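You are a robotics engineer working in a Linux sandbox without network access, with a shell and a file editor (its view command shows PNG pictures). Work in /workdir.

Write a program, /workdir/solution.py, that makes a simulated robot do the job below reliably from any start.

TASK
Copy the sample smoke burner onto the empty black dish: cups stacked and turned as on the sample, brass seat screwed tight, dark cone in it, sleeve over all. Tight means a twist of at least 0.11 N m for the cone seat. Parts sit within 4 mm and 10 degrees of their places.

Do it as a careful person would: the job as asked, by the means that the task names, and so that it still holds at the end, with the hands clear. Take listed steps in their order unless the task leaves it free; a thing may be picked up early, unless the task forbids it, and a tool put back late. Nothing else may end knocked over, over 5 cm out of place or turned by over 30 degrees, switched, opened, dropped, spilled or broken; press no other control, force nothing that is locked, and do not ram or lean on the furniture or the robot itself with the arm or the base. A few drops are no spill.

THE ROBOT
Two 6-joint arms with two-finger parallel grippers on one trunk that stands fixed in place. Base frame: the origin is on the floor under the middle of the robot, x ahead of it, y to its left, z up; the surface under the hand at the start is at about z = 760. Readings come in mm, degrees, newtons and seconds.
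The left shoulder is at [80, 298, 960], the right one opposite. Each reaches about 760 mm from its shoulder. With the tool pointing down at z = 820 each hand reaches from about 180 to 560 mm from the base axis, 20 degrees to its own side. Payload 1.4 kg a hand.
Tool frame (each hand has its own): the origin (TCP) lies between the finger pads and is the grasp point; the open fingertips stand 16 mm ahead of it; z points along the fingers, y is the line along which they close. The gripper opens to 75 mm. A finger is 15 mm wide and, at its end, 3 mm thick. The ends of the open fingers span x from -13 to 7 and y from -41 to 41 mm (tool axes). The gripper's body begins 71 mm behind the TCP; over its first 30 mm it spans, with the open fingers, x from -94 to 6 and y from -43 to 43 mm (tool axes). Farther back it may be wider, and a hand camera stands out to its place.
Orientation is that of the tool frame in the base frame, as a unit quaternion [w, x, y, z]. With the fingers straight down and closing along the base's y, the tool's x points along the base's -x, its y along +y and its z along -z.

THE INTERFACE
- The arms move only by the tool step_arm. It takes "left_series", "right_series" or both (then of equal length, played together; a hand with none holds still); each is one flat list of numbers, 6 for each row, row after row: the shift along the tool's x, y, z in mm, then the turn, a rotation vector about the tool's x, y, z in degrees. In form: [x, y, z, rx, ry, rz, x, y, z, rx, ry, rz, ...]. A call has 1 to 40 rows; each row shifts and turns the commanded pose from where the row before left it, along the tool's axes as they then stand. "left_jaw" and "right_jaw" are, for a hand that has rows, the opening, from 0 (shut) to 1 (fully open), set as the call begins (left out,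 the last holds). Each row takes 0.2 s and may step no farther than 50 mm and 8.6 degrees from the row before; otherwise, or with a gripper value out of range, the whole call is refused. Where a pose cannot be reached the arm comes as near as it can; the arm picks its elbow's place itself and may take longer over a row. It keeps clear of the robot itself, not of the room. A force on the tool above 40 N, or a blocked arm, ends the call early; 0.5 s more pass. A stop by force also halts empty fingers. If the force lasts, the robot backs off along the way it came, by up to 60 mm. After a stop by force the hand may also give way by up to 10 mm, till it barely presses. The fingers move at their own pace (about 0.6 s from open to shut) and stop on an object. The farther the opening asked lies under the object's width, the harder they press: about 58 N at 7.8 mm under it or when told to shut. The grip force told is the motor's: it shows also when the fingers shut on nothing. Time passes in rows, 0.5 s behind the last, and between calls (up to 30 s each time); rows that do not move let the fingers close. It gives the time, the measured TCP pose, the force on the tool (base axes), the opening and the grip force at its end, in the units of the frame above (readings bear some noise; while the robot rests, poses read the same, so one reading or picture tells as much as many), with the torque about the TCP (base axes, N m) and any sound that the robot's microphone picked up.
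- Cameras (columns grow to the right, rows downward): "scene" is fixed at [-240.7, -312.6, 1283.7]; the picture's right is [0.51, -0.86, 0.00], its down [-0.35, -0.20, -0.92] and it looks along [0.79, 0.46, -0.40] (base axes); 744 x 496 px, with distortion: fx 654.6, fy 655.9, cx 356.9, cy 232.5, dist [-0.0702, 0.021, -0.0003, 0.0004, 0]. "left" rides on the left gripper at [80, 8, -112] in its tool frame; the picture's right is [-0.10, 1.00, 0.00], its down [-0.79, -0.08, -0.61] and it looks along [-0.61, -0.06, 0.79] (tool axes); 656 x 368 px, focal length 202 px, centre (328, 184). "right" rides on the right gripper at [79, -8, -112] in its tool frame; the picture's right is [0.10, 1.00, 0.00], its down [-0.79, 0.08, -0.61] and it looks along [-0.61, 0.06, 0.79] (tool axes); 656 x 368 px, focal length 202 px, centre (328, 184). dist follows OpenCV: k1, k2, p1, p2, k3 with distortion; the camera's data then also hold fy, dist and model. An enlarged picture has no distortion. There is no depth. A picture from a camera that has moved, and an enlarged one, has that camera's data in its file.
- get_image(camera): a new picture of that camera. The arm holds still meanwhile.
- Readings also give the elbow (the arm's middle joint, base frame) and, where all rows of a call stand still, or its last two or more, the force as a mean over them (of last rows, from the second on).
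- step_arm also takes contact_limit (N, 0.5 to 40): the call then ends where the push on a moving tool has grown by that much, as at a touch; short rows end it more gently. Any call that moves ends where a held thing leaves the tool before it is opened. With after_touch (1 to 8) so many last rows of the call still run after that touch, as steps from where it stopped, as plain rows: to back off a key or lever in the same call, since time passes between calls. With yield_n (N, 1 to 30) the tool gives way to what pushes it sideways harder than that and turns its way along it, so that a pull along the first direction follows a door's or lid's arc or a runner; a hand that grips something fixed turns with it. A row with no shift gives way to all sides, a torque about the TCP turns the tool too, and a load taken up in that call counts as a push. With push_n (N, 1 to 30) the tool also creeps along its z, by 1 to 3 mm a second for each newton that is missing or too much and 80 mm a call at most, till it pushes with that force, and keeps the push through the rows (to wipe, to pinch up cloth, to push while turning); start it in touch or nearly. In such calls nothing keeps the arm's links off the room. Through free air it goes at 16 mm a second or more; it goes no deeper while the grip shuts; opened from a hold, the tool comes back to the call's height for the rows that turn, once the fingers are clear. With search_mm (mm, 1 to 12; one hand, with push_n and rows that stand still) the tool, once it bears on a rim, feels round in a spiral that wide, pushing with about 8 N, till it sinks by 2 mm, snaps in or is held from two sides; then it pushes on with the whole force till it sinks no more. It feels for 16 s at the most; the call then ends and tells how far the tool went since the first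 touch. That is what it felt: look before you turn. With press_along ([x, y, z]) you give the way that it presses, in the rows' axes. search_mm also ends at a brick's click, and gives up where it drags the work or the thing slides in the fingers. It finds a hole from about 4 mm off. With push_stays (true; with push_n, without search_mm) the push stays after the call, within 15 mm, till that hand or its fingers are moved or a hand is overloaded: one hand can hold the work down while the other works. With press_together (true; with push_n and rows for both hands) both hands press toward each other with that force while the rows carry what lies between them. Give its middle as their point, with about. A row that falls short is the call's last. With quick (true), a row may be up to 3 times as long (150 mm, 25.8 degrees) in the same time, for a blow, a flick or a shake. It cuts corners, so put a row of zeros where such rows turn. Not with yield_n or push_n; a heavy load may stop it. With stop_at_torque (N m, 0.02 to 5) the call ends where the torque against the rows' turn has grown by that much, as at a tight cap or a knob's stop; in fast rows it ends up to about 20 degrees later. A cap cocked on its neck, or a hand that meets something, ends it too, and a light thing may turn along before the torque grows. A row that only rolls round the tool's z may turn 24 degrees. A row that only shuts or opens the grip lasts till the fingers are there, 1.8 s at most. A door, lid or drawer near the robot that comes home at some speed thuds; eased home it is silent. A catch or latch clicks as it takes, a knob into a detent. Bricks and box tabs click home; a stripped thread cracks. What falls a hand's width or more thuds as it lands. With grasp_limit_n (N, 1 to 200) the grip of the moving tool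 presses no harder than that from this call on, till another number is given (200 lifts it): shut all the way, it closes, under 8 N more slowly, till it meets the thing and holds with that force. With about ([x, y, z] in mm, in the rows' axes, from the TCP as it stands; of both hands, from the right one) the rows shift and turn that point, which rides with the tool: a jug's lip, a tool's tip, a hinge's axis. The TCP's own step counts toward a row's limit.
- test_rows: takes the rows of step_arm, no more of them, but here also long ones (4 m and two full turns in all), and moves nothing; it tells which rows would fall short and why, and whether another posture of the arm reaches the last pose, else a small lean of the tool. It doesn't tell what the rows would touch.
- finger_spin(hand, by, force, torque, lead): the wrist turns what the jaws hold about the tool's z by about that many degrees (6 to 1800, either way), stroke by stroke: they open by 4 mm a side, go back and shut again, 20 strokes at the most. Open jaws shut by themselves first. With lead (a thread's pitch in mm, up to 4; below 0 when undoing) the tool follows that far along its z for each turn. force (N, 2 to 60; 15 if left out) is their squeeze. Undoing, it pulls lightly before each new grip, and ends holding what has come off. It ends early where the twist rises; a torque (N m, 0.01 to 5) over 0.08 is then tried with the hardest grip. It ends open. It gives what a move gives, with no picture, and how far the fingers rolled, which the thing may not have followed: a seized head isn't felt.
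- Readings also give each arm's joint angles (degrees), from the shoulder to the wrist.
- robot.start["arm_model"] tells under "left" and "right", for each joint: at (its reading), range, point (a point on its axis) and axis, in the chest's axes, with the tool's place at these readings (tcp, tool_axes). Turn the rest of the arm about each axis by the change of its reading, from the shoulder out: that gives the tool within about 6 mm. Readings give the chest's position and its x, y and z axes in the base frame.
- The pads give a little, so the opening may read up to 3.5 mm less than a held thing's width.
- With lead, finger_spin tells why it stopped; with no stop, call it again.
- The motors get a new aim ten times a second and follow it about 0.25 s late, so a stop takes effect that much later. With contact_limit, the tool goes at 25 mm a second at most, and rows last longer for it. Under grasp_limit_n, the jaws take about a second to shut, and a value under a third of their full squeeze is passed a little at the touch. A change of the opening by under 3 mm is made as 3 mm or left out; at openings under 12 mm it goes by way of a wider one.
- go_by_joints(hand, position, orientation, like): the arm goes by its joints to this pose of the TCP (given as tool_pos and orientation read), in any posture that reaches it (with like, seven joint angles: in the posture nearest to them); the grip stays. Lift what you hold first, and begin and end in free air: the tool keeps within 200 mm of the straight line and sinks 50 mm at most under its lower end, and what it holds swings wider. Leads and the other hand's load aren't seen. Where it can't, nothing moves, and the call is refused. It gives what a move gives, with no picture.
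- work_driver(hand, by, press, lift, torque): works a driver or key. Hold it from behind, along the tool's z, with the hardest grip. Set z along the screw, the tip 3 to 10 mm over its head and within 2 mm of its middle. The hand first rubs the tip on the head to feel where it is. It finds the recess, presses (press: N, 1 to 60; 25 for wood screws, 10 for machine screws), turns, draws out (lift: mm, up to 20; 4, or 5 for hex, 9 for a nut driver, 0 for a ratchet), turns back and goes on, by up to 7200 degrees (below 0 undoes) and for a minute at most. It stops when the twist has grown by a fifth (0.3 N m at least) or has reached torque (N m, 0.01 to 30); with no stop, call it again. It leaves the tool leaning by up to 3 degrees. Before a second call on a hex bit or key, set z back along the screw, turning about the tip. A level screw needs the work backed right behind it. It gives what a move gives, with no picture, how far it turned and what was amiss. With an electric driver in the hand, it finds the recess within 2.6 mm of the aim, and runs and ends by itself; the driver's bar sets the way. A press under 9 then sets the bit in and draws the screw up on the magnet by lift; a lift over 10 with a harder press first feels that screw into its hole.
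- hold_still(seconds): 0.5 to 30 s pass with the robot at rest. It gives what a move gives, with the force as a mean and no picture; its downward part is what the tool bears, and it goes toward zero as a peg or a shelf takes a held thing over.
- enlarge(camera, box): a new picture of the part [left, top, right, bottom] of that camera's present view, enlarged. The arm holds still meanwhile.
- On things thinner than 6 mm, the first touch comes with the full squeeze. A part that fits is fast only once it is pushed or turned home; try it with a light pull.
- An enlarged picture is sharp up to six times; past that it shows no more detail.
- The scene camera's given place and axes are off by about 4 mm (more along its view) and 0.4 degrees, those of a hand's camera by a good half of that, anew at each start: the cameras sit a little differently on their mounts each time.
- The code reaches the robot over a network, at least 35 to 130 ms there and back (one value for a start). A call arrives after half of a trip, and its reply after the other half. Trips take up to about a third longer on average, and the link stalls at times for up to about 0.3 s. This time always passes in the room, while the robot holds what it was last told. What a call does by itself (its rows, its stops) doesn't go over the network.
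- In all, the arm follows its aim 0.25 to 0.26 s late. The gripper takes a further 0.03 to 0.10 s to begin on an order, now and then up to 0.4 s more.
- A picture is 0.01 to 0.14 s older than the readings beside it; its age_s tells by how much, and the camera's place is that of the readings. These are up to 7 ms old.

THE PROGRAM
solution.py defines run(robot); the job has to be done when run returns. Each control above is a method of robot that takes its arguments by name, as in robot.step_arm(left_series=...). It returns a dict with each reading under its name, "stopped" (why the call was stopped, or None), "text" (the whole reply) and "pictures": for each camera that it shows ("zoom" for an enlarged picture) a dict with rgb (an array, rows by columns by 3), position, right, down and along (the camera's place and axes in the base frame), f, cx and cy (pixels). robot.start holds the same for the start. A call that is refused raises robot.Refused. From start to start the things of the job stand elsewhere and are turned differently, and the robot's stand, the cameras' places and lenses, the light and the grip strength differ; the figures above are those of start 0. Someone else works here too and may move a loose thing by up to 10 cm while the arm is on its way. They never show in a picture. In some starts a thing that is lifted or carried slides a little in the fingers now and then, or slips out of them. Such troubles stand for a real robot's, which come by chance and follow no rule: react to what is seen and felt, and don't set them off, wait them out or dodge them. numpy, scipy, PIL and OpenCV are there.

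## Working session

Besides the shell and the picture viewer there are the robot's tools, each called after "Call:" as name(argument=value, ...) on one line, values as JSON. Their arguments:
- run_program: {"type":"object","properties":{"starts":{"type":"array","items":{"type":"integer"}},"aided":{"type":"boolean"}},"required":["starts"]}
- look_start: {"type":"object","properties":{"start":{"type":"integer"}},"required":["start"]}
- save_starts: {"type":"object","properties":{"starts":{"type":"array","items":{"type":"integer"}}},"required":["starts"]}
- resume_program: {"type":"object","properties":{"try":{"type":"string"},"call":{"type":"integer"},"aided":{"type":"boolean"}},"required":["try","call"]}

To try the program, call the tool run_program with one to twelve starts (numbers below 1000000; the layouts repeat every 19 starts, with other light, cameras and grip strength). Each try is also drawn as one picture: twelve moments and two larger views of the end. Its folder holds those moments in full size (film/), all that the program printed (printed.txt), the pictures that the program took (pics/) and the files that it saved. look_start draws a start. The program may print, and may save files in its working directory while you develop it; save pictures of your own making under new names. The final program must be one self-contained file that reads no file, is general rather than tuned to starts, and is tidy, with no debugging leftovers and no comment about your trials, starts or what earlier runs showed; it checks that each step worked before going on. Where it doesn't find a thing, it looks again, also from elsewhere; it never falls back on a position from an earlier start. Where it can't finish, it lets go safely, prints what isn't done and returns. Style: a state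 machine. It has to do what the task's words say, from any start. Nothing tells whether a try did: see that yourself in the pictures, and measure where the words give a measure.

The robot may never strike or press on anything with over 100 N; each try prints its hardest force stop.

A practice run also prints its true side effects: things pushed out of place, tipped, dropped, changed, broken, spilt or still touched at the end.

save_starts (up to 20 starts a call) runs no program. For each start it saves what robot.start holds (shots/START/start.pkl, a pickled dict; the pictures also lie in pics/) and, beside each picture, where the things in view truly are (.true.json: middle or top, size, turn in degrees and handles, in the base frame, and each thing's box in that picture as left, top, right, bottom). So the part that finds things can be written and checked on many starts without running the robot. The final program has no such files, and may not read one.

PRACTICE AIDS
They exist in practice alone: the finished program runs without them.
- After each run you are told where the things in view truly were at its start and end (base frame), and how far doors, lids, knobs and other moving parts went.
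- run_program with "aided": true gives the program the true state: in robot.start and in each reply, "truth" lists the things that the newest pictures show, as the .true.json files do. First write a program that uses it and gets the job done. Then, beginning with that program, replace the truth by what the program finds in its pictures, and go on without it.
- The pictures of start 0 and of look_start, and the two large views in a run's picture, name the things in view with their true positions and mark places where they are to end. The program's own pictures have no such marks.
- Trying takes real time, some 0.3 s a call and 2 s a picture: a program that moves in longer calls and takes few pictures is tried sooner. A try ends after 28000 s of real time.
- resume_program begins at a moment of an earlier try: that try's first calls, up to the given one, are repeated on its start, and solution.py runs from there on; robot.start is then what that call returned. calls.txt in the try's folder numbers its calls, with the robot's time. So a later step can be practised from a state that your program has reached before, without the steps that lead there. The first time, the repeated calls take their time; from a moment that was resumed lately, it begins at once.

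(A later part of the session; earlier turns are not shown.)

```bash
cd /workdir && cat build.sh && ./build.sh dev && wc -l p*.py solution.py && cat devhook.py && ls
```

```text
#!/bin/bash
cd /workdir; cat p1_geom.py p2_vision.py p2b_search.py p2c_fallen.py p3_arm.py p4_bench.py p5_plan.py p6_job.py > solution.py
[ "$1" = dev ] && cat devhook.py >> solution.py
python3 -c "import ast;ast.parse(open('/workdir/solution.py').read())" && wc -l solution.py
2437 solution.py
   149 p1_geom.py
   319 p2_vision.py
   107 p2b_search.py
   131 p2c_fallen.py
   393 p3_arm.py
   440 p4_bench.py
   193 p5_plan.py
   618 p6_job.py
    16 pc.py
    11 pf.py
    11 pv.py
  2437 solution.py
  4825 total


# ---- dev hooks
import pickle, time, os, traceback
np.set_printoptions(precision=1, suppress=True, linewidth=200, floatmode='fixed')
class Rec:
    def __init__(s, robot):
        s.r = robot; s.start = robot.start; s.Refused = robot.Refused; s.log = [('start', {}, s.strip(robot.start))]; s.clock = 0
    def strip(s, r):
        d = dict(r); d['pictures'] = {c: {k: v for k, v in p.items() if k != 'rgb'} for c, p in r.get('pictures', {}).items()}
        return d
    def __getattr__(s, n):
        def f(**k):
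            r = getattr(s.r, n)(**k); s.log.append((n, k, s.strip(r))); s.clock = r.get('clock', s.clock)
            snd = [l for l in r['text'].split('\n') if 'sound' in l.lower() or 'heard' in l.lower() or 'out of reach' in l]
            if snd or r['stopped']: say('!!', snd, r['stopped'])
            return r
        return f
REC = [None]; LOG = []; NFIT = [0]; FITS = []
def say(*a): LOG.append('#%d ' % (len(REC[0].log) - 1) + ' '.join(str(x) for x in a))
_print = print
def print(*a): say('>>', *a); _print('#%d' % (len(REC[0].log) - 1), ' '.join(map(str, a))[:110 if 'Error' not in str(a[0]) else 900])
_fit_outline = fit_outline; LAST = [None]
ARGS = {}
def fit_outline(pictures, outline, guesses, spread, blockers=(), hops=0):
    fit = _fit_outline(pictures, outline, guesses, spread, blockers, hops); LAST[0] = (fit, pictures)
    ARGS[len(REC[0].log) - 1] = ([(cv2.imencode('.jpg', p.rgb, [1, 97])[1], p.focal, p.centre, cv2.imencode('.png', p.covered)[1]) for p in pictures], getattr(outline, '__name__', ''), guesses, spread, blockers, hops)
    p = pictures[-1]; k = 656 / p.rgb.shape[1]; im = cv2.resize(p.rgb[:, :, ::-1], None, fx=k, fy=k)
    for T, c in ((guesses[0], (255, 128, 0)), (fit.pose, (0, 0, 255))):
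        U = p.project(visible_pieces(outline, T, blockers)[:, 0]); U = U[p.shows(U)] if len(U) else U
        for u in U[::(4 if c[0] else 1)]: cv2.circle(im, tuple(int(((x + .5) * k - .5) * 16) for x in u), 14, c, -1, cv2.LINE_AA, 4)
    cv2.putText(im, '%.2f n%d' % (fit.support, fit.count), (5, 360), 0, .6, (0, 255, 255), 2)
    cv2.imwrite('fit_%03d.jpg' % (len(REC[0].log) - 1), im, [1, 80])
    return fit
def hook(cls, name, after):
    f = getattr(cls, name)
    def g(self, *a, **k):
        out = f(self, *a, **k); after(self, out, *a); return out
    g.__name__ = name; setattr(cls, name, g)
_measure = Bench.measure
def measure(self, arm, name, guess, spread, *a, **k):
    LAST[0] = None; out = _measure(self, arm, name, guess, spread, *a, **k)
    if LAST[0] is None: return out
    fit, pics = LAST[0]; P = arm.camera @ fit.pose; col = colour_match(pics[0], name, fit.pose)[0]
    say(arm.hand[0], name, 'OK' if out[0] else 'NO', 'sup %.2f n%d col %.2f' % (fit.support, fit.count, col), 'd', to_step(inv(guess) @ P)[[0, 1, 2, 5]], 'at', P[:3, 3], 'h %.0f lean %.1f' % (heading(P), lean(P)), 'held' if arm.load == name else '')
    FITS.append((len(REC[0].log) - 1, arm.hand, name, bool(out[0]), fit.support, col, arm.camera, fit.pose, arm.load))
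    return out
Bench.measure = measure
SCANS = []
def _cand(self, out, picture, camera, name):
    SCANS.append((len(REC[0].log) - 1, name, camera)); say('cand', name, [tuple(int(v) for v in p[:2, 3]) for p in out[:4]])
hook(Bench, 'candidates', _cand)
hook(Arm, 'shut', lambda s, out, f: say(s.hand[0], 'shut', s.gap))
hook(Arm, 'settle', lambda s, out, g, *a: say(s.hand[0], 'settled', s.miss(g), 'F', s.force))
hook(Planner, 'choose_grip', lambda s, out, n, t: out[0] and say('grip', n, out[0].hand, 'tilt %.0f' % (180 - lean(out[1]))))
hook(Planner, 'choose_stroke', lambda s, out: say('stroke', out[0].hand, out[1:]))
hook(Planner, 'choose_spot', lambda s, out, *a: say('spot', out[:3, 3], 'h %.0f lean %.0f' % (heading(out), lean(out))))
_nudge = Arm.nudge
hook(Arm, "lower", lambda s, out, h, *a: say('lower %.1f' % out, s.load_pose[:3, 3], 'down %.1f' % s.bearing_down))
hook(Job, 'miss', lambda s, out, arm, h: say('miss@%.0f' % h, out))
hook(Job, 'post_watch', lambda s, out, arm, *a: say('watch', out, s.bench.other(arm).pose[:3, 3], 'yaws %.0f %.0f' % (heading(s.bench.other(arm).pose @ FINGERS_DOWN), heading(s.above(arm, 0) @ FINGERS_DOWN))))
hook(Bench, 'inspect', lambda s, out, arm, n: say('inspect', n, None if out is None else to_step(inv(s.place(n)) @ out)))
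hook(Bench, 'examine', lambda s, out, n, p: say('examine', n, p, out, s.lost[n][:3, 3], 'lean %.0f' % lean(s.lost[n]), 'lying' if n in s.lying else ''))
hook(Planner, 'choose_righting', lambda s, out, n, p: say('righting', out[0].hand, 'rel %.0f tool %.0f' % (180 - lean(out[1]), 180 - lean(p @ out[1]))))
_ff = fit_fallen
def fit_fallen(views):
    out = _ff(views); say('fit_fallen %.2f lean %.0f low %.0f' % (out[0], lean(out[1]), underside(views[0].name, out[1]) - TABLE), [round(float(v.fits[0][0]), 2) for v in views]); return out
_scan = scan
def scan(p, c, name, area):
    out = _scan(p, c, name, area)
    if area is not SEARCH_AREA: say('scene', [(round(float(s), 2), int(norm([x, y] - np.mean(area, 0)))) for s, x, y in out[:2]])
    return out
_peak = peak_direction
def peak_direction(t, m):
    out = _peak(t, m); say('   leaf %.0f lead %.2f' % out); return out
def run(robot):
    r = REC[0] = Rec(robot); job = Job(r); t0 = time.time()
    for n in 'begin survey calibrate search read_sample read_dish fetch look_closer pick_up set_aside stack_cup check_part retake start_seat screw tighten check_seat set_cone lower_sleeve recover finish give_up'.split():
        if not hasattr(job, n): continue
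        def wrapped(n=n, f=getattr(job, n)):
            say('==', n, 't %.0f' % r.clock, *(['turned %.0f' % job.turned, 'idle', np.array(job.idle_twists[-1:]) * 100] if n in ('screw', 'tighten') else [])); return f()
        wrapped.__name__ = n; setattr(job, n, wrapped)
    try: job.run()
    except Exception: say(traceback.format_exc()); _print(traceback.format_exc()[-150:])
    finally:
        say('design', job.design, 'models', [a.model for a in job.bench.arms], 'real %.0f s' % (time.time() - t0))
        pickle.dump(r.log, open('log.pkl', 'wb')); pickle.dump((FITS, SCANS), open('fits.pkl', 'wb')); pickle.dump(ARGS, open('args.pkl', 'wb')); open('trace.txt', 'w').write('\n'.join(LOG) + '\n')
bak
build.sh
cal.pkl
devbase.py
devhook.py
devmove.py
dv.py
e1.py
e2.py
e3.py
e3base.py
e4.py
e4base.py
e5.py
e6.py
e7.py
e8.py
e9.py
ed.py
fitdev.py
kin.py
lib.py
mont.py
p1_geom.py
p2_vision.py
p2b_search.py
p2c_fallen.py
p3_arm.py
p4_bench.py
p5_plan.py
p6_job.py
pc.py
pf.py
pics
pv.py
res.py
runs
shots
solution.py
start0
t0.py
t1.py
t10.py
t11.py
t12.py
t13.py
t13b.py
t14.py
t15.py
t16.py
t17.py
t18.py
t19.py
t2.py
t20.py
t21.py
t22.py
t23.py
t24.py
t25.py
t26.py
t27.py
t28.py
t29.py
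t3.py
t30.py
t31.py
t32.py
t33.py
t34.py
t4.py
t5.py
t6.py
t7.py
t8.py
t9.py
tr.sh
v
```

```bash
cd /workdir && cat p6_job.py
```

```text
# ---------------------------------------------------------------------------------------------------
# The job: a state machine in which each state returns the next one
# ---------------------------------------------------------------------------------------------------

MOST_STATES, MOST_SETBACKS, MOST_REPEATS = 300, 30, 4
PITCH = 0.85         # of the seat's thread
THREAD_START = 95.0  # the height at which the seat rests on the stud before it is turned
FREE_TURN = 1550.0   # so far the seat surely turns before it meets the cups
MOST_TURN = 4500.0
TIGHT = 0.16         # N m beyond the joints' friction; the job asks for 0.11
PRESS = 9.0          # N on the seat, so that the dish does not turn along


class Job:
    def __init__(self, robot):
        self.robot = robot
        self.bench = Bench(robot)
        self.planner = Planner(self.bench)
        self.design = None     # the sample's cups from the bottom up, each with the heading of its leaf
        self.unchecked = None  # the part that was put on last and the arm that did it, until it is seen to sit well
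        self.unsure = False    # whether the held part has to be set down, as it is not seen how it is held
        self.misplaced = None  # where that part was seen instead, and the grip to take it with
        self.goal = None       # the held part's target, turned to suit the hand
        self.stroke = None
        self.turned, self.idle_twists, self.press, self.tight = 0.0, [], PRESS, False
        self.setbacks = Counter()

    def run(self):
        state = self.begin
        for _ in range(MOST_STATES):
            try:
                state = state()
            except (Setback, self.robot.Refused, np.linalg.LinAlgError) as setback:
                print(f"{state.__name__}: {setback}")
                self.setbacks[str(setback)] += 1
                if sum(self.setbacks.values()) > MOST_SETBACKS or self.setbacks[str(setback)] > MOST_REPEATS:
                    break
                state = self.recover
            if state is None:
                return
        self.give_up()

    # What comes next

    @property
    def holder(self):
        return next((arm for arm in self.bench.arms if arm.load), None)

    def parts_left(self):
        cups = [name for name, _ in self.design] if self.design else list(LEAVES)
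        return [name for name in (*cups, "seat", "cone", "sleeve") if name not in self.bench.built]

    def target(self, name):
        """Where the part belongs, in the dish's frame."""
        if name not in LEAVES:
            return shift(z={"seat": STACK_TOP, "cone": STACK_TOP + SEAT_FLOOR, "sleeve": DISH_FLOOR}[name])
        names, headings = zip(*self.design)
        level, lowest = names.index(name), self.bench.built.get(names[0])
        turn = headings[0] - heading(self.bench.place("dish")) if lowest is None else heading(lowest)
        return shift(z=BOSS_TOP + level * HUB_HEIGHT) @ spin(Z, 90 * round(turn / 90) + headings[level] - headings[0])

    def take_stock(self):
        if "dish" in self.bench.standing and not all(map(self.bench.calibration.count, self.bench.arms)):
            return self.calibrate
        if self.unsure and self.holder and "dish" in self.bench.standing:
            return self.set_aside
        if self.bench.missing():
            return self.search
        if self.design is None:
            return self.read_sample
        if self.bench.home is None:
            return self.read_dish
        if self.holder:
            return self.deliver
        if self.unchecked:
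            return self.check_part
        if self.bench.lying:
            return self.pick_up
        if "seat" in self.bench.built and not self.tight:
            return self.screw
        return self.fetch if self.parts_left() else self.finish

    # Finding the things

    def begin(self):
        for arm in self.bench.arms:
            x, y, z = arm.pose[:3, 3]
            if z < LOOKOUT_HEIGHT - 10:
                arm.rise(LOOKOUT_HEIGHT - 40 - z, 20)
                arm.follow(arm.straight(tool_pose([min(x, 300), y, LOOKOUT_HEIGHT], 0, 10)))
            arm.open(FULL_GAP)
        return self.survey

    def survey(self):
        """Finds the things, and from the sight of them learns the errors of the arms' joints."""
        bench = self.bench
        for arm in bench.arms:
            for _ in bench.lookouts(arm):
                if arm.mount is arm.told_mount:
                    arm.find_mount()
                known = [name for name in THINGS if name in bench.standing and name not in DETAIL]
                if bench.calibration.count(arm) == 0:
                    bench.search(arm, ["dish"])
                    known = known[1:]
                if bench.calibration.count(arm):
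                    for name in known:
                        bench.sight(arm, name, slack=8.0)
                    bench.search(arm, bench.missing())
        return self.take_stock

    def calibrate(self):
        """An arm whose camera has not yet found the dish looks at it from nearer by."""
        bench = self.bench
        arm, dish = min(bench.arms, key=bench.calibration.count), bench.place("dish")
        for turn in (0, 30, -30, 55, -55):
            if bench.calibration.count(arm) < 3:
                bench.search(bench.go_look(dish[:3, 3] + [0, 0, 40], 300, turn, 15, arm), ["dish"])
        if bench.calibration.count(arm) == 0:
            raise Setback(f"the {arm.hand} hand's camera does not find the dish")
        return self.take_stock

    def search(self):
        """Looks for what is missing: where it last was, then all over the table, then where the fixed camera hints."""
        bench = self.bench
        for name in [name for name in bench.missing() if name in bench.lost]:
            finders = [bench.find_standing] + [bench.find_fallen] * (name not in BULKY and "dish" in bench.standing)
            for find in reversed(finders) if name in bench.dropped else finders:
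                if name in bench.missing():
                    find(name)
        for arm in bench.arms:
            for _ in bench.lookouts(arm) if bench.missing() else ():
                for tile in arm.tiles():
                    if bench.missing():
                        bench.search(arm, bench.missing(), tile)
                if not bench.missing():
                    break
        if bench.missing():
            for arm in bench.arms:
                bench.park(arm)
            for name, point in bench.scene_hints(bench.missing()):
                if name in bench.missing():
                    bench.search(bench.go_look(point, 330), [name])
        if bench.missing():
            raise Setback("cannot find the " + ", the ".join(bench.missing()))
        return self.take_stock

    def read_sample(self):
        """Reads, from several sides, at which level each of the sample's leaves sits and where it points."""
        bench, names = self.bench, list(LEAVES)
        x, y = bench.place("dish")[:2, 3]
        bench.back_row = [(x + BACK_ROW + 1000, y - 40, 1000, BACK_ROW_TOP)]
        levels = range(len(names))
        matches = np.zeros((len(levels), len(names), len(ALL_ROUND)))
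        for views, (turn, tilt) in enumerate([(-40, 20), (0, 30), (30, 20), (65, 10), (0, 5), (-70, 10)], 1):
            arm = bench.go_look(bench.place("sample")[:3, 3] + [0, 0, 70], 290, turn, tilt)
            bench.confirm(arm, "sample", 6.0)
            sample = shift(*bench.place("sample")[:3, 3])
            picture = arm.view(carry(sample, np.concatenate([ring(50, z, 12)[:, 0] for z in (BOSS_TOP, STACK_TOP)])))
            seen = inv(arm.camera) @ sample
            column = [(seen, HUB_RADIUS + 1, 0, STACK_TOP), (seen, SEAT_RADIUS + 1, STACK_TOP, SLEEVE_HEIGHT)]
            matches += [[leaf_matches(picture, name, seen @ shift(z=BOSS_TOP + level * HUB_HEIGHT), ALL_ROUND, column)
                         for name in names] for level in levels]
            (second, _), (best, order) = sorted((matches[levels, order].max(-1).sum() / views, order)
                                                for order in itertools.permutations(levels))[-2:]
            headings, leads = np.transpose([peak_direction(ALL_ROUND, row / views) for row in matches[levels, order]])
            square = np.degrees(np.angle(np.exp(4j * np.radians(headings)).sum())) / 4
            clear = min(best - second, 2 * leads.min()) * np.sqrt(views) > 0.5
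            if views > 2 and clear and np.abs(wrap(headings - square, 90)).max() < 20:
                self.design = [(names[index], square + 90 * round((leaf - square) / 90))
                               for index, leaf in zip(order, headings)]
                bench.put(arm, "sample", sample @ spin(Z, square))
                return self.take_stock
        raise Setback("cannot make out the sample's cups")

    def read_dish(self):
        """Reads how the dish is turned: from its square post, or from the leaves once it bears cups."""
        bench, headings = self.bench, []
        for turn, preferred in zip((0, 0, 35, -35, -20, 20), itertools.cycle(bench.arms)):
            arm = bench.go_look(bench.place("dish")[:3, 3] + [0, 0, 55], 230, turn, 25, preferred)
            bench.confirm(arm, "dish", 6.0, post=not bench.built)
            if bench.built and not bench.read_leaves(arm):
                continue
            dish = bench.place("dish")
            if any(abs(wrap(heading(dish) - earlier)) < 4 for earlier in headings):
                bench.home = dish
                return self.take_stock
            headings.append(heading(dish))
        raise Setback("cannot make out how the dish is turned")

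    # Taking a part and bringing it over

    def fetch(self):
        bench, name = self.bench, self.parts_left()[0]
        handling, planned = HANDLING[name], bench.place(name)
        arm, hold = self.planner.choose_grip(name, self.target(name))
        if arm is None:
            return self.look_closer
        blind = behind_stand(shift(z=handling.hover) @ planned @ hold @ arm.mount, planned[:3, 3])
        if blind:
            bench.confirm(bench.go_look(planned[:3, 3], 230, 0, 0, arm), name)
        bench.park(bench.other(arm))
        bench.travel(arm, shift(z=handling.hover + 30) @ planned @ hold, opening=handling.opening + 6)
        if not blind:
            bench.confirm(arm, name)
        moved = to_step(inv(planned) @ bench.place(name))
        if norm(moved[:2]) > 12 or abs(moved[5]) > 15:
            raise Setback(f"the {name} has been moved")
        arm.reach(shift(z=handling.hover) @ bench.place(name) @ hold, 1.5, 10, opening=handling.opening)
        if name != "sleeve" and not blind:
            bench.confirm(arm, name, 3.0)
        self.grasp(arm, name, bench.place(name), hold)
        arm.rise(25)
        self.mind_load(arm)
        return self.deliver

    def look_closer(self):
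        """The next part stands too tight for the usual margins, so it and its neighbours are measured anew."""
        bench, name = self.bench, self.parts_left()[0]
        arm = bench.go_look(bench.place(name)[:3, 3], 300, 0, 0)
        for other in {"dish", "sleeve"} & set(bench.standing):
            bench.sight(arm, other)
        bench.confirm(arm, name)
        self.planner.least_room = 1.0
        if self.planner.choose_grip(name, self.target(name))[0] is None:
            raise Setback(f"no hand can get at the {name}")
        return self.fetch

    def pick_up(self):
        """Takes a part that has fallen over or into the dish, to set it down on its foot or nearer to that."""
        bench, (name, place) = self.bench, next(iter(self.bench.lying.items()))
        bench.lose(name, place, dropped=True)
        arm, hold = self.planner.choose_righting(name, place)
        bench.park(bench.other(arm))
        bench.travel(arm, shift(z=60) @ place @ hold, opening=HANDLING[name].opening - SNUG)
        for height in (40, 22):
            arm.reach(shift(z=height) @ place @ hold, 1.5, 8)
            fit, _ = bench.measure(arm, name, place, [3, 3, 3, 2, 2, 2], least=0.5)
            if fit is not None:
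                place = shift(*carry(arm.camera @ fit.pose - place, [middle_of(name)])[0]) @ place
        self.grasp(arm, name, place, inv(place) @ shift(z=-2) @ place @ hold)
        self.unsure = True
        arm.rise(45)
        return self.set_aside

    def grasp(self, arm, name, place, hold):
        handling = HANDLING[name]
        arm.reach(place @ hold, 1.5 if name == "sleeve" else 0.9, 5)
        arm.shut(handling.force)
        if not -3.5 < arm.gap - handling.width < (7 if name == "cone" else 3.5):
            self.let_go(arm, handling.opening)
            raise Setback(f"the fingers missed the {name}")
        self.bench.lose(name, place)
        self.bench.dropped.pop(name, None)
        arm.take(name, place)
        arm.press(-SLEEVE_WEIGHT * (name == "sleeve"))

    @staticmethod
    def holds(arm):
        return arm.gap > 0.4 * HANDLING[arm.load].width

    def mind_load(self, arm):
        """Makes sure that the part is still held, and measures how. The sleeve is too near for the hand's camera."""
        if not self.holds(arm):
            raise Setback(f"the {arm.load} is no longer in the fingers")
        if arm.load != "sleeve" and not self.bench.check_load(arm) and not self.unsure:
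            self.unsure = True
            raise Setback(f"cannot see how the {arm.load} is held")

    def deliver(self):
        name = self.holder.load
        self.goal = self.planner.choose_turn(self.holder, self.target(name))
        if self.goal is None:
            return self.set_aside
        return {"seat": self.start_seat, "cone": self.set_cone, "sleeve": self.lower_sleeve}.get(name, self.stack_cup)

    def set_aside(self):
        """Sets the held part down where, and turned so that, a new grip can bring it to its place."""
        bench, arm = self.bench, self.holder
        name = arm.load
        spot = self.planner.choose_spot(arm, self.target(name))
        bench.park(bench.other(arm))
        bench.travel(arm, shift(z=25) @ spot @ inv(arm.held))
        if not self.unsure:
            self.mind_load(arm)
        arm.reach(shift(z=20 if self.unsure else 8) @ spot @ inv(arm.held), 1.5, 5)
        arm.press(0.0)
        arm.lower(spot[2, 3] - 3, spot[:2, 3], 6)
        if name != "sleeve" and (self.unsure or lean(spot) > 2):
            bench.lose(name, arm.load_pose, dropped=True)
        else:
            bench.put(arm, name, shift(*arm.load_pose[:2, 3], TABLE) @ spin(Z, heading(arm.load_pose)))
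        self.let_go(arm, HANDLING[name].opening, HANDLING[name].hover + 30)
        return self.take_stock

    def let_go(self, arm, opening, height=30.0):
        arm.open(opening)
        arm.load, self.unsure = None, False
        arm.rise(height)

    def above(self, arm, height):
        """The tool's pose with the held part over its place, at a height above the dish's foot."""
        return self.bench.place("dish") @ shift(z=height - self.goal[2, 3]) @ self.goal @ inv(arm.held)

    def miss(self, arm, height):
        """The step by which the held part is off that pose."""
        return to_step(inv(self.above(arm, height) @ arm.held) @ arm.load_pose)

    def hover(self, arm, locate):
        """Brings the held part just over its place, judging both in the same pictures."""
        bench, entry = self.bench, HANDLING[arm.load].entry
        bench.travel(arm, self.above(arm, entry + 12))
        for attempt in range(8):
            self.mind_load(arm)
            locate()
            if bench.home is None:
                raise Setback("the dish has been moved")
            miss = self.miss(arm, entry)
            if max(norm(miss[:2]) / 2, miss[2] / 7, norm(miss[3:5]), abs(miss[5]) / 1.5) < 1 + 0.15 * attempt:
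                return
            arm.reach(self.above(arm, entry + 2), 1.3, 4)
        raise Setback(f"the {arm.load} does not come to rest over its place")

    def lower_on_post(self, arm, height):
        """Brings the held cup or seat over the post and down it. Returns how far it stays above the height."""
        bench = self.bench
        bench.park(bench.other(arm))
        self.hover(arm, lambda: bench.confirm(arm, "dish", post=True))
        (*centre, foot), free = bench.place("dish")[:3, 3], (arm.aim, arm.load_pose)
        lack = arm.lower(foot + max(height, POST_SHOULDER - 4), centre, 3)
        if lack < 3 and height < POST_SHOULDER:
            for force in (4.0, 7.0):
                arm.slacken(*free)
                lack = arm.lower(foot + height, force=force)
                if lack < 3:
                    break
        if lack > 3:
            arm.slacken(*free)
        return lack

    def post_watch(self, arm, height, distance):
        """Brings the free hand's camera to where it sees, from the side, the held part go to its place."""
        bench, watcher = self.bench, self.bench.other(arm)
        point = bench.place("dish")[:3, 3] + [0, 0, height]
        bench.park(watcher)
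        descent = [self.above(arm, z) for z in np.linspace(HANDLING[arm.load].entry + 12, self.goal[2, 3], 3)]
        way = np.concatenate([[arm.pose], bench.route(arm, descent[0])[::4], descent])
        side = wrap(heading(descent[0] @ FINGERS_DOWN) + 90 - watcher.azimuth(point), 180)
        pose = bench.viewpoint(watcher, point, distance, np.clip(side, -30, 30), 25, way)
        if pose is not None:
            bench.travel(watcher, pose, opening=FULL_GAP)
        return pose is not None

    def check_part(self):
        """Looks at the part that was put on last. If it sits badly it is taken again; if it is gone, searched for."""
        bench, (name, arm) = self.bench, self.unchecked
        found = bench.inspect(bench.other(arm) if name == "sleeve" else arm, name)
        for turn in (0, 40, -40):
            if found is None:
                eye = bench.go_look(bench.place(name)[:3, 3] + [0, 0, 40], 380 if name == "sleeve" else 230, turn, 20)
                bench.confirm(eye, "dish", 6.0)
                found = bench.inspect(eye, name)
        self.unchecked = None
        if found is None:
            bench.lose(name, bench.place(name), dropped=True)
            raise Setback(f"the {name} is not on the dish")
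        off = to_step(inv(bench.place(name)) @ found)
        sits = norm(off[:2]) < 3.2 and abs(off[2]) < 3 and norm(off[3:5]) < 8 and abs(off[5]) < 30
        if sits or name == "seat":
            return self.take_stock
        self.unchecked, self.misplaced = (name, arm), (found, spin(Z, -off[5]) @ inv(arm.held))
        return self.retake

    def retake(self):
        """Takes the part that sits badly off the dish again, with the grip that put it there."""
        (name, arm), (place, hold) = self.unchecked, self.misplaced
        self.bench.travel(arm, shift(z=HANDLING[name].hover + 15) @ place @ hold, opening=HANDLING[name].opening)
        self.grasp(arm, name, place, hold)
        self.unchecked = None
        raise Setback(f"the {name} did not sit well")

    def leave(self, arm, opening, height):
        """Lets go of the part in its place."""
        self.bench.built[arm.load], self.unchecked = self.goal, (arm.load, arm)
        self.let_go(arm, opening, height)
        return self.check_part

    # The cups

    def stack_cup(self):
        arm, height = self.holder, self.goal[2, 3]
        if self.lower_on_post(arm, height) > 3:
            self.bench.home = None
            raise Setback(f"the {arm.load} does not slide down the post")
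        return self.leave(arm, HANDLING[arm.load].opening - 4, POST_TOP - height - 2)

    # The seat

    def start_seat(self):
        """Sets the seat on the stud and gives it a first stroke."""
        bench, arm = self.bench, self.holder
        self.lower_on_post(arm, THREAD_START)
        self.mind_load(arm)
        height = (arm.load_pose - bench.place("dish"))[2, 3]
        if height > THREAD_START + 1.2 or norm((arm.load_pose - bench.place("dish"))[:2, 3]) > 2:
            raise Setback("the seat does not go onto the stud")
        turn = self.planner.room_to_turn(arm)
        bench.built["seat"], arm.load = shift(z=height), None
        self.turned, self.stroke, self.tight = turn, None, False
        arm.follow(arm.circle(arm.load_aim, -turn, 0, 6), still=1)
        arm.open(HANDLING["seat"].opening)
        return self.screw

    def grasp_seat(self, arm, yaw, tilt, force):
        """Takes hold of the seat on the post; if the open fingers are still around it, they swing round it."""
        bench, handling = self.bench, HANDLING["seat"]

        def hold(yaws=yaw, tilts=tilt):
            return shift(*bench.place("seat")[:3, 3]) @ grip(handling.height, yaws, tilts)

        def locate():
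            if not bench.locate_seat(arm):
                self.unchecked = ("seat", arm)
                raise Setback("the seat is not seen on the post")

        bench.park(bench.other(arm))
        if norm((arm.pose @ shift(z=PAD) - hold() @ shift(z=PAD))[:3, 3]) < 12:
            forward_yaw = arm.azimuth(hold()[:3, 3])
            now = heading(arm.pose @ FINGERS_DOWN)
            turn = wrap(yaw - forward_yaw) - wrap(now - forward_yaw)
            lean_now = 180 - lean(arm.pose)
            shares = eased(int((abs(turn) + abs(tilt - lean_now)) / 5.2) + 2)
            arm.follow(hold(now + turn * shares, lean_now + (tilt - lean_now) * shares), still=1)
        else:
            bench.travel(arm, shift(z=35) @ hold(), opening=handling.opening)
            locate()
            arm.reach(hold(), 2.0, 6)
        locate()
        arm.settle(hold(), 1.0, 3)
        arm.shut(force)
        if abs(arm.gap - handling.width) > 3:
            self.let_go(arm, handling.opening)
            raise Setback("the fingers missed the seat")
        arm.held = arm.centred(bench.place("seat"))

    def screw(self):
        """One stroke. Near the end of the thread the hand presses the dish down and feels for the twist to rise."""
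        bench = self.bench
        self.stroke = self.stroke or self.planner.choose_stroke()
        arm, tilt, yaw, turn = self.stroke
        if self.turned > MOST_TURN:
            raise Setback("the seat does not get tight")
        self.grasp_seat(arm, yaw, tilt, 58 if self.turned > FREE_TURN else 20)
        if self.turned <= FREE_TURN and bench.home is not None and bench.read_leaves(arm):
            if wrap(heading(bench.home) - heading(bench.place("dish"))) > 20:
                self.turned = FREE_TURN + 1
                arm.shut(58)
        near_end, start = self.turned > FREE_TURN, heading(arm.pose @ FINGERS_DOWN)
        arm.press(self.press if near_end else 0.7 * PRESS)
        if near_end:
            stop = arm.play(arm.readings_for(arm.circle(arm.load_aim, -turn, 0, 5)), still=2, stop_at_torque=0.12)
        else:
            stop = arm.play(arm.readings_for(arm.circle(arm.load_aim, -turn)), still=2)
        turned = wrap(start - heading(arm.pose @ FINGERS_DOWN))
        self.turned += turned
        bench.built["seat"] = shift(z=max(STACK_TOP, bench.built["seat"][2, 3] - PITCH * turned / 360))
        if stop and near_end:
            return self.tighten
        if not stop:
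            self.idle_twists.append(arm.twist)
        self.release_seat(arm)
        return self.screw

    @staticmethod
    def release_seat(arm):
        """Lets go while still bearing down a little, so that the hand does not lift the dish."""
        arm.press(min(arm.push, 2.0))
        arm.open(HANDLING["seat"].opening)
        arm.press(0.0)

    def tighten(self):
        """Twists on by small steps until the twist, less the joints' friction, stays above what is asked."""
        arm = self.stroke[0]
        idle, twists = np.median(self.idle_twists or [0.08]), []
        arm.press(self.press)
        for _ in range(12):
            arm.follow(arm.circle(arm.load_aim, -1.5), still=3)
            twists.append(arm.twist - idle)
            tight = len(twists) > 2 and min(twists[-2:]) > TIGHT
            if tight:
                break
        slack = wrap(heading(arm.pose @ FINGERS_DOWN) - heading(arm.true_pose(arm.aim) @ FINGERS_DOWN))
        arm.follow(arm.circle(arm.load_aim, slack), still=1)
        self.release_seat(arm)
        print("twist on the seat (N m):", *(f"{twist:.2f}" for twist in twists))
        if not tight:
            self.press = min(self.press + 2 * (max(twists) > TIGHT / 2), 2 * PRESS)
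            self.turned += 90
            return self.screw
        arm.rise(30)
        return self.check_seat

    def check_seat(self):
        bench, arm = self.bench, self.stroke[0]
        bench.confirm(arm, "dish")
        if not bench.locate_seat(arm) or bench.built["seat"][2, 3] > STACK_TOP + 2:
            raise Setback("the seat is not seen down on the cups")
        bench.built["seat"], self.tight = self.target("seat"), True
        bench.read_leaves(arm)
        return self.take_stock

    # The cone

    def set_cone(self):
        bench, arm = self.bench, self.holder

        def locate():
            bench.confirm(arm, "dish")
            found = bench.cross_bearings(arm, arm.load_pose, 2.0)
            if found is None:
                raise Setback("the cone is not seen over the seat")
            arm.held = inv(arm.pose) @ shift(*(found - arm.load_pose)[:3, 3]) @ arm.load_pose

        self.post_watch(arm, STACK_TOP + SEAT_HEIGHT, 230)
        self.hover(arm, locate)
        *centre, floor = (bench.place("dish") @ self.goal)[:3, 3]
        if arm.lower(floor + 2.5, centre, 3) > 0.5:
            raise Setback("the cone does not go into the seat")
        return self.leave(arm, HANDLING["cone"].opening, 30)

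    # The sleeve

    def watch_sleeve(self, arm):
        """Measures, with the other hand's camera, how the sleeve hangs in the fingers."""
        watcher = self.bench.other(arm)
        self.mind_load(arm)
        for doubt in (1, 3):
            fit, _ = self.bench.measure(watcher, "sleeve", arm.load_pose, np.array([4, 4, 4, 2, 2, 0.1]) * doubt)
            if fit is not None:
                arm.held = inv(arm.pose) @ watcher.camera @ fit.pose
                return
        self.unsure = True
        raise Setback("cannot see how the sleeve is held")

    def lower_sleeve(self):
        """Lowers the sleeve in stages, centring it more finely the nearer it comes to the lowest leaf and the rim."""
        bench, arm = self.bench, self.holder
        entry = HANDLING["sleeve"].entry
        if not self.post_watch(arm, 100, 340):
            self.unsure = True
            raise Setback("the free hand cannot get a view of the dish")
        bench.travel(arm, self.above(arm, entry + 12))
        bench.confirm(bench.other(arm), "dish", 6.0)
        if bench.home is None:
            raise Setback("the dish has been moved")
        self.watch_sleeve(arm)
        for height, room in ((entry + 6, 4), (STACK_TOP, 3), (58, 2), (35, 1.2), (23, 1.4), (13, 1.2)):
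            for attempt in range(7):
                arm.reach(self.above(arm, height), room, 8)
                self.watch_sleeve(arm)
                miss = self.miss(arm, height)
                if miss[2] > 6 and attempt > 0:
                    raise Setback("the sleeve does not go down")
                if max(norm(miss[:2]), norm(miss[3:5])) < room * (1 + 0.25 * attempt) and miss[2] < 6:
                    break
        arm.press(0.0)
        *centre, floor = (bench.place("dish") @ self.goal)[:3, 3]
        if arm.lower(floor, centre, 3) > 4:
            raise Setback("the sleeve does not go down")
        return self.leave(arm, HANDLING["sleeve"].opening - 6, 50)

    # Setbacks and endings

    def recover(self):
        """After a setback: finds out what the hands still hold, and draws a held part straight up off the dish."""
        bench, self.stroke = self.bench, None
        for arm in bench.arms:
            arm.play([], still=2)
            name = arm.load
            at_dish = name and "dish" in bench.standing and norm((arm.load_pose - bench.place("dish"))[:2, 3]) < 25
            if name and not self.holds(arm):
                arm.load, self.unsure = None, False
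                bench.lose(name, arm.load_pose, dropped=True)
                if at_dish and self.goal is not None:
                    bench.built[name] = shift(z=THREAD_START) if name == "seat" else self.goal
                    self.unchecked = (name, arm)
            if arm.load is None and arm.opening == 0:
                arm.press(min(arm.push, 2.0))
                arm.open(min(arm.gap + 14, FULL_GAP))
            arm.press(-SLEEVE_WEIGHT * (arm.load == "sleeve"))
            if arm.load and at_dish:
                arm.rise(max(TABLE + HANDLING[name].entry + 8 - arm.load_aim[2], 1), 5)
        return self.take_stock

    def finish(self):
        for arm in self.bench.arms:
            self.bench.park(arm)
        print("the burner is built")

    def give_up(self):
        """Sets a held part down, gets the hands clear and tells what is not done."""
        bench, failures = self.bench, (Setback, self.robot.Refused)
        with suppress(*failures):
            self.recover()
            if self.holder and "dish" in bench.standing:
                self.set_aside()
        for arm in bench.arms:
            with suppress(*failures):
                if arm.load:
                    arm.lower(TABLE)
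                    self.let_go(arm, HANDLING[arm.load].opening, 60)
                bench.park(arm)
        left = [f"the {name} is not in its place" for name in THINGS
                if name in self.parts_left() or (self.unchecked and name == self.unchecked[0])]
        print("not done: " + "; ".join(left + ["the seat is not tight"] * (not self.tight) or ["the hands are not parked"]))


def run(robot):
    Job(robot).run()
```

Call:
run_program(starts=[9])

```text
start 9: the program ran to its end; ended at 952 s after 667 calls; force stops 0; side effects: none; picture: runs/024_start9/film.png
truly, at the start (base frame, mm): burner dish middle [381.0, 112.0, 809.0], turned -92.0 degrees; large leaf cup middle [252.0, 54.0, 772.0], turned 8.0 degrees; medium leaf cup middle [271.0, 296.0, 772.0], turned -118.0 degrees; small leaf cup middle [271.0, 206.0, 772.0], turned 65.0 degrees; backflow cone middle [203.0, 187.0, 776.0], turned -42.0 degrees; wind sleeve middle [379.0, -117.0, 830.0], turned -2.0 degrees; cone seat middle [287.0, -7.0, 769.0], turned -15.0 degrees; incense cone middle [528.0, -156.0, 783.0], turned -150.0 degrees; incense cone middle [582.0, -383.0, 782.0], turned 30.0 degrees; incense cone middle [548.0, -158.0, 783.0], turned 50.0 degrees; incense cone middle [530.0, -137.0, 783.0], turned -110.0 degrees; incense cone middle [584.0, -403.0, 778.0], turned -112.0 degrees; incense cone middle [600.0, -384.0, 782.0], turned -28.0 degrees; tub lid middle [560.0, -130.0, 817.0], turned 85.0 degrees; incense cone middle [567.0, -160.0, 783.0], turned -110.0 degrees; incense cone middle [549.0, -139.0, 783.0], turned 90.0 degrees
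truly, at the end (base frame, mm): burner dish middle [383.0, 111.0, 809.0], turned -92.0 degrees; large leaf cup middle [383.0, 91.0, 790.0], turned -90.0 degrees; medium leaf cup middle [366.0, 111.0, 814.0], turned 178.0 degrees; small leaf cup middle [384.0, 124.0, 838.0], turned 87.0 degrees; backflow cone middle [383.0, 110.0, 880.0], turned -11.0 degrees; wind sleeve middle [382.0, 110.0, 838.0], turned 51.0 degrees; cone seat middle [383.0, 111.0, 859.0], turned 34.0 degrees; sample burner middle [447.0, 271.0, 846.0], turned -95.0 degrees; incense cone middle [582.0, -383.0, 782.0], turned 30.0 degrees; incense cone middle [584.0, -403.0, 778.0], turned -112.0 degrees; incense cone middle [589.0, -423.0, 776.0], turned 80.0 degrees; incense cone middle [589.0, -444.0, 778.0], turned -111.0 degrees; incense cone middle [600.0, -384.0, 782.0], turned -28.0 degrees; incense cone middle [604.0, -402.0, 781.0], turned 45.0 degrees; incense cone middle [594.0, -464.0, 776.0], turned -44.0 degrees; incense cone middle [528.0, -156.0, 783.0], turned -150.0 degrees
truly, parts that move: ink pad lid turns from 0 (shut) to 170 (open) degrees: -0 at the start, -0 to -0 on the way, -0 at the end
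#90 read_dish: the sleeve has been moved
#492 twist on the seat (N m): 0.14 0.12 0.12 0.15 0.18 0.17
#510 fetch: cannot see how the cone is held
#632 lower_sleeve: cannot see how the sleeve is held
#636 set_aside: the left arm has no clear way
#639 set_aside: the left arm has no clear way
#642 set_aside: the left arm has no clear way
#645 set_aside: the left arm has no clear way
#648 set_aside: the left arm has no clear way
#667 not done: the sleeve is not in its place
```

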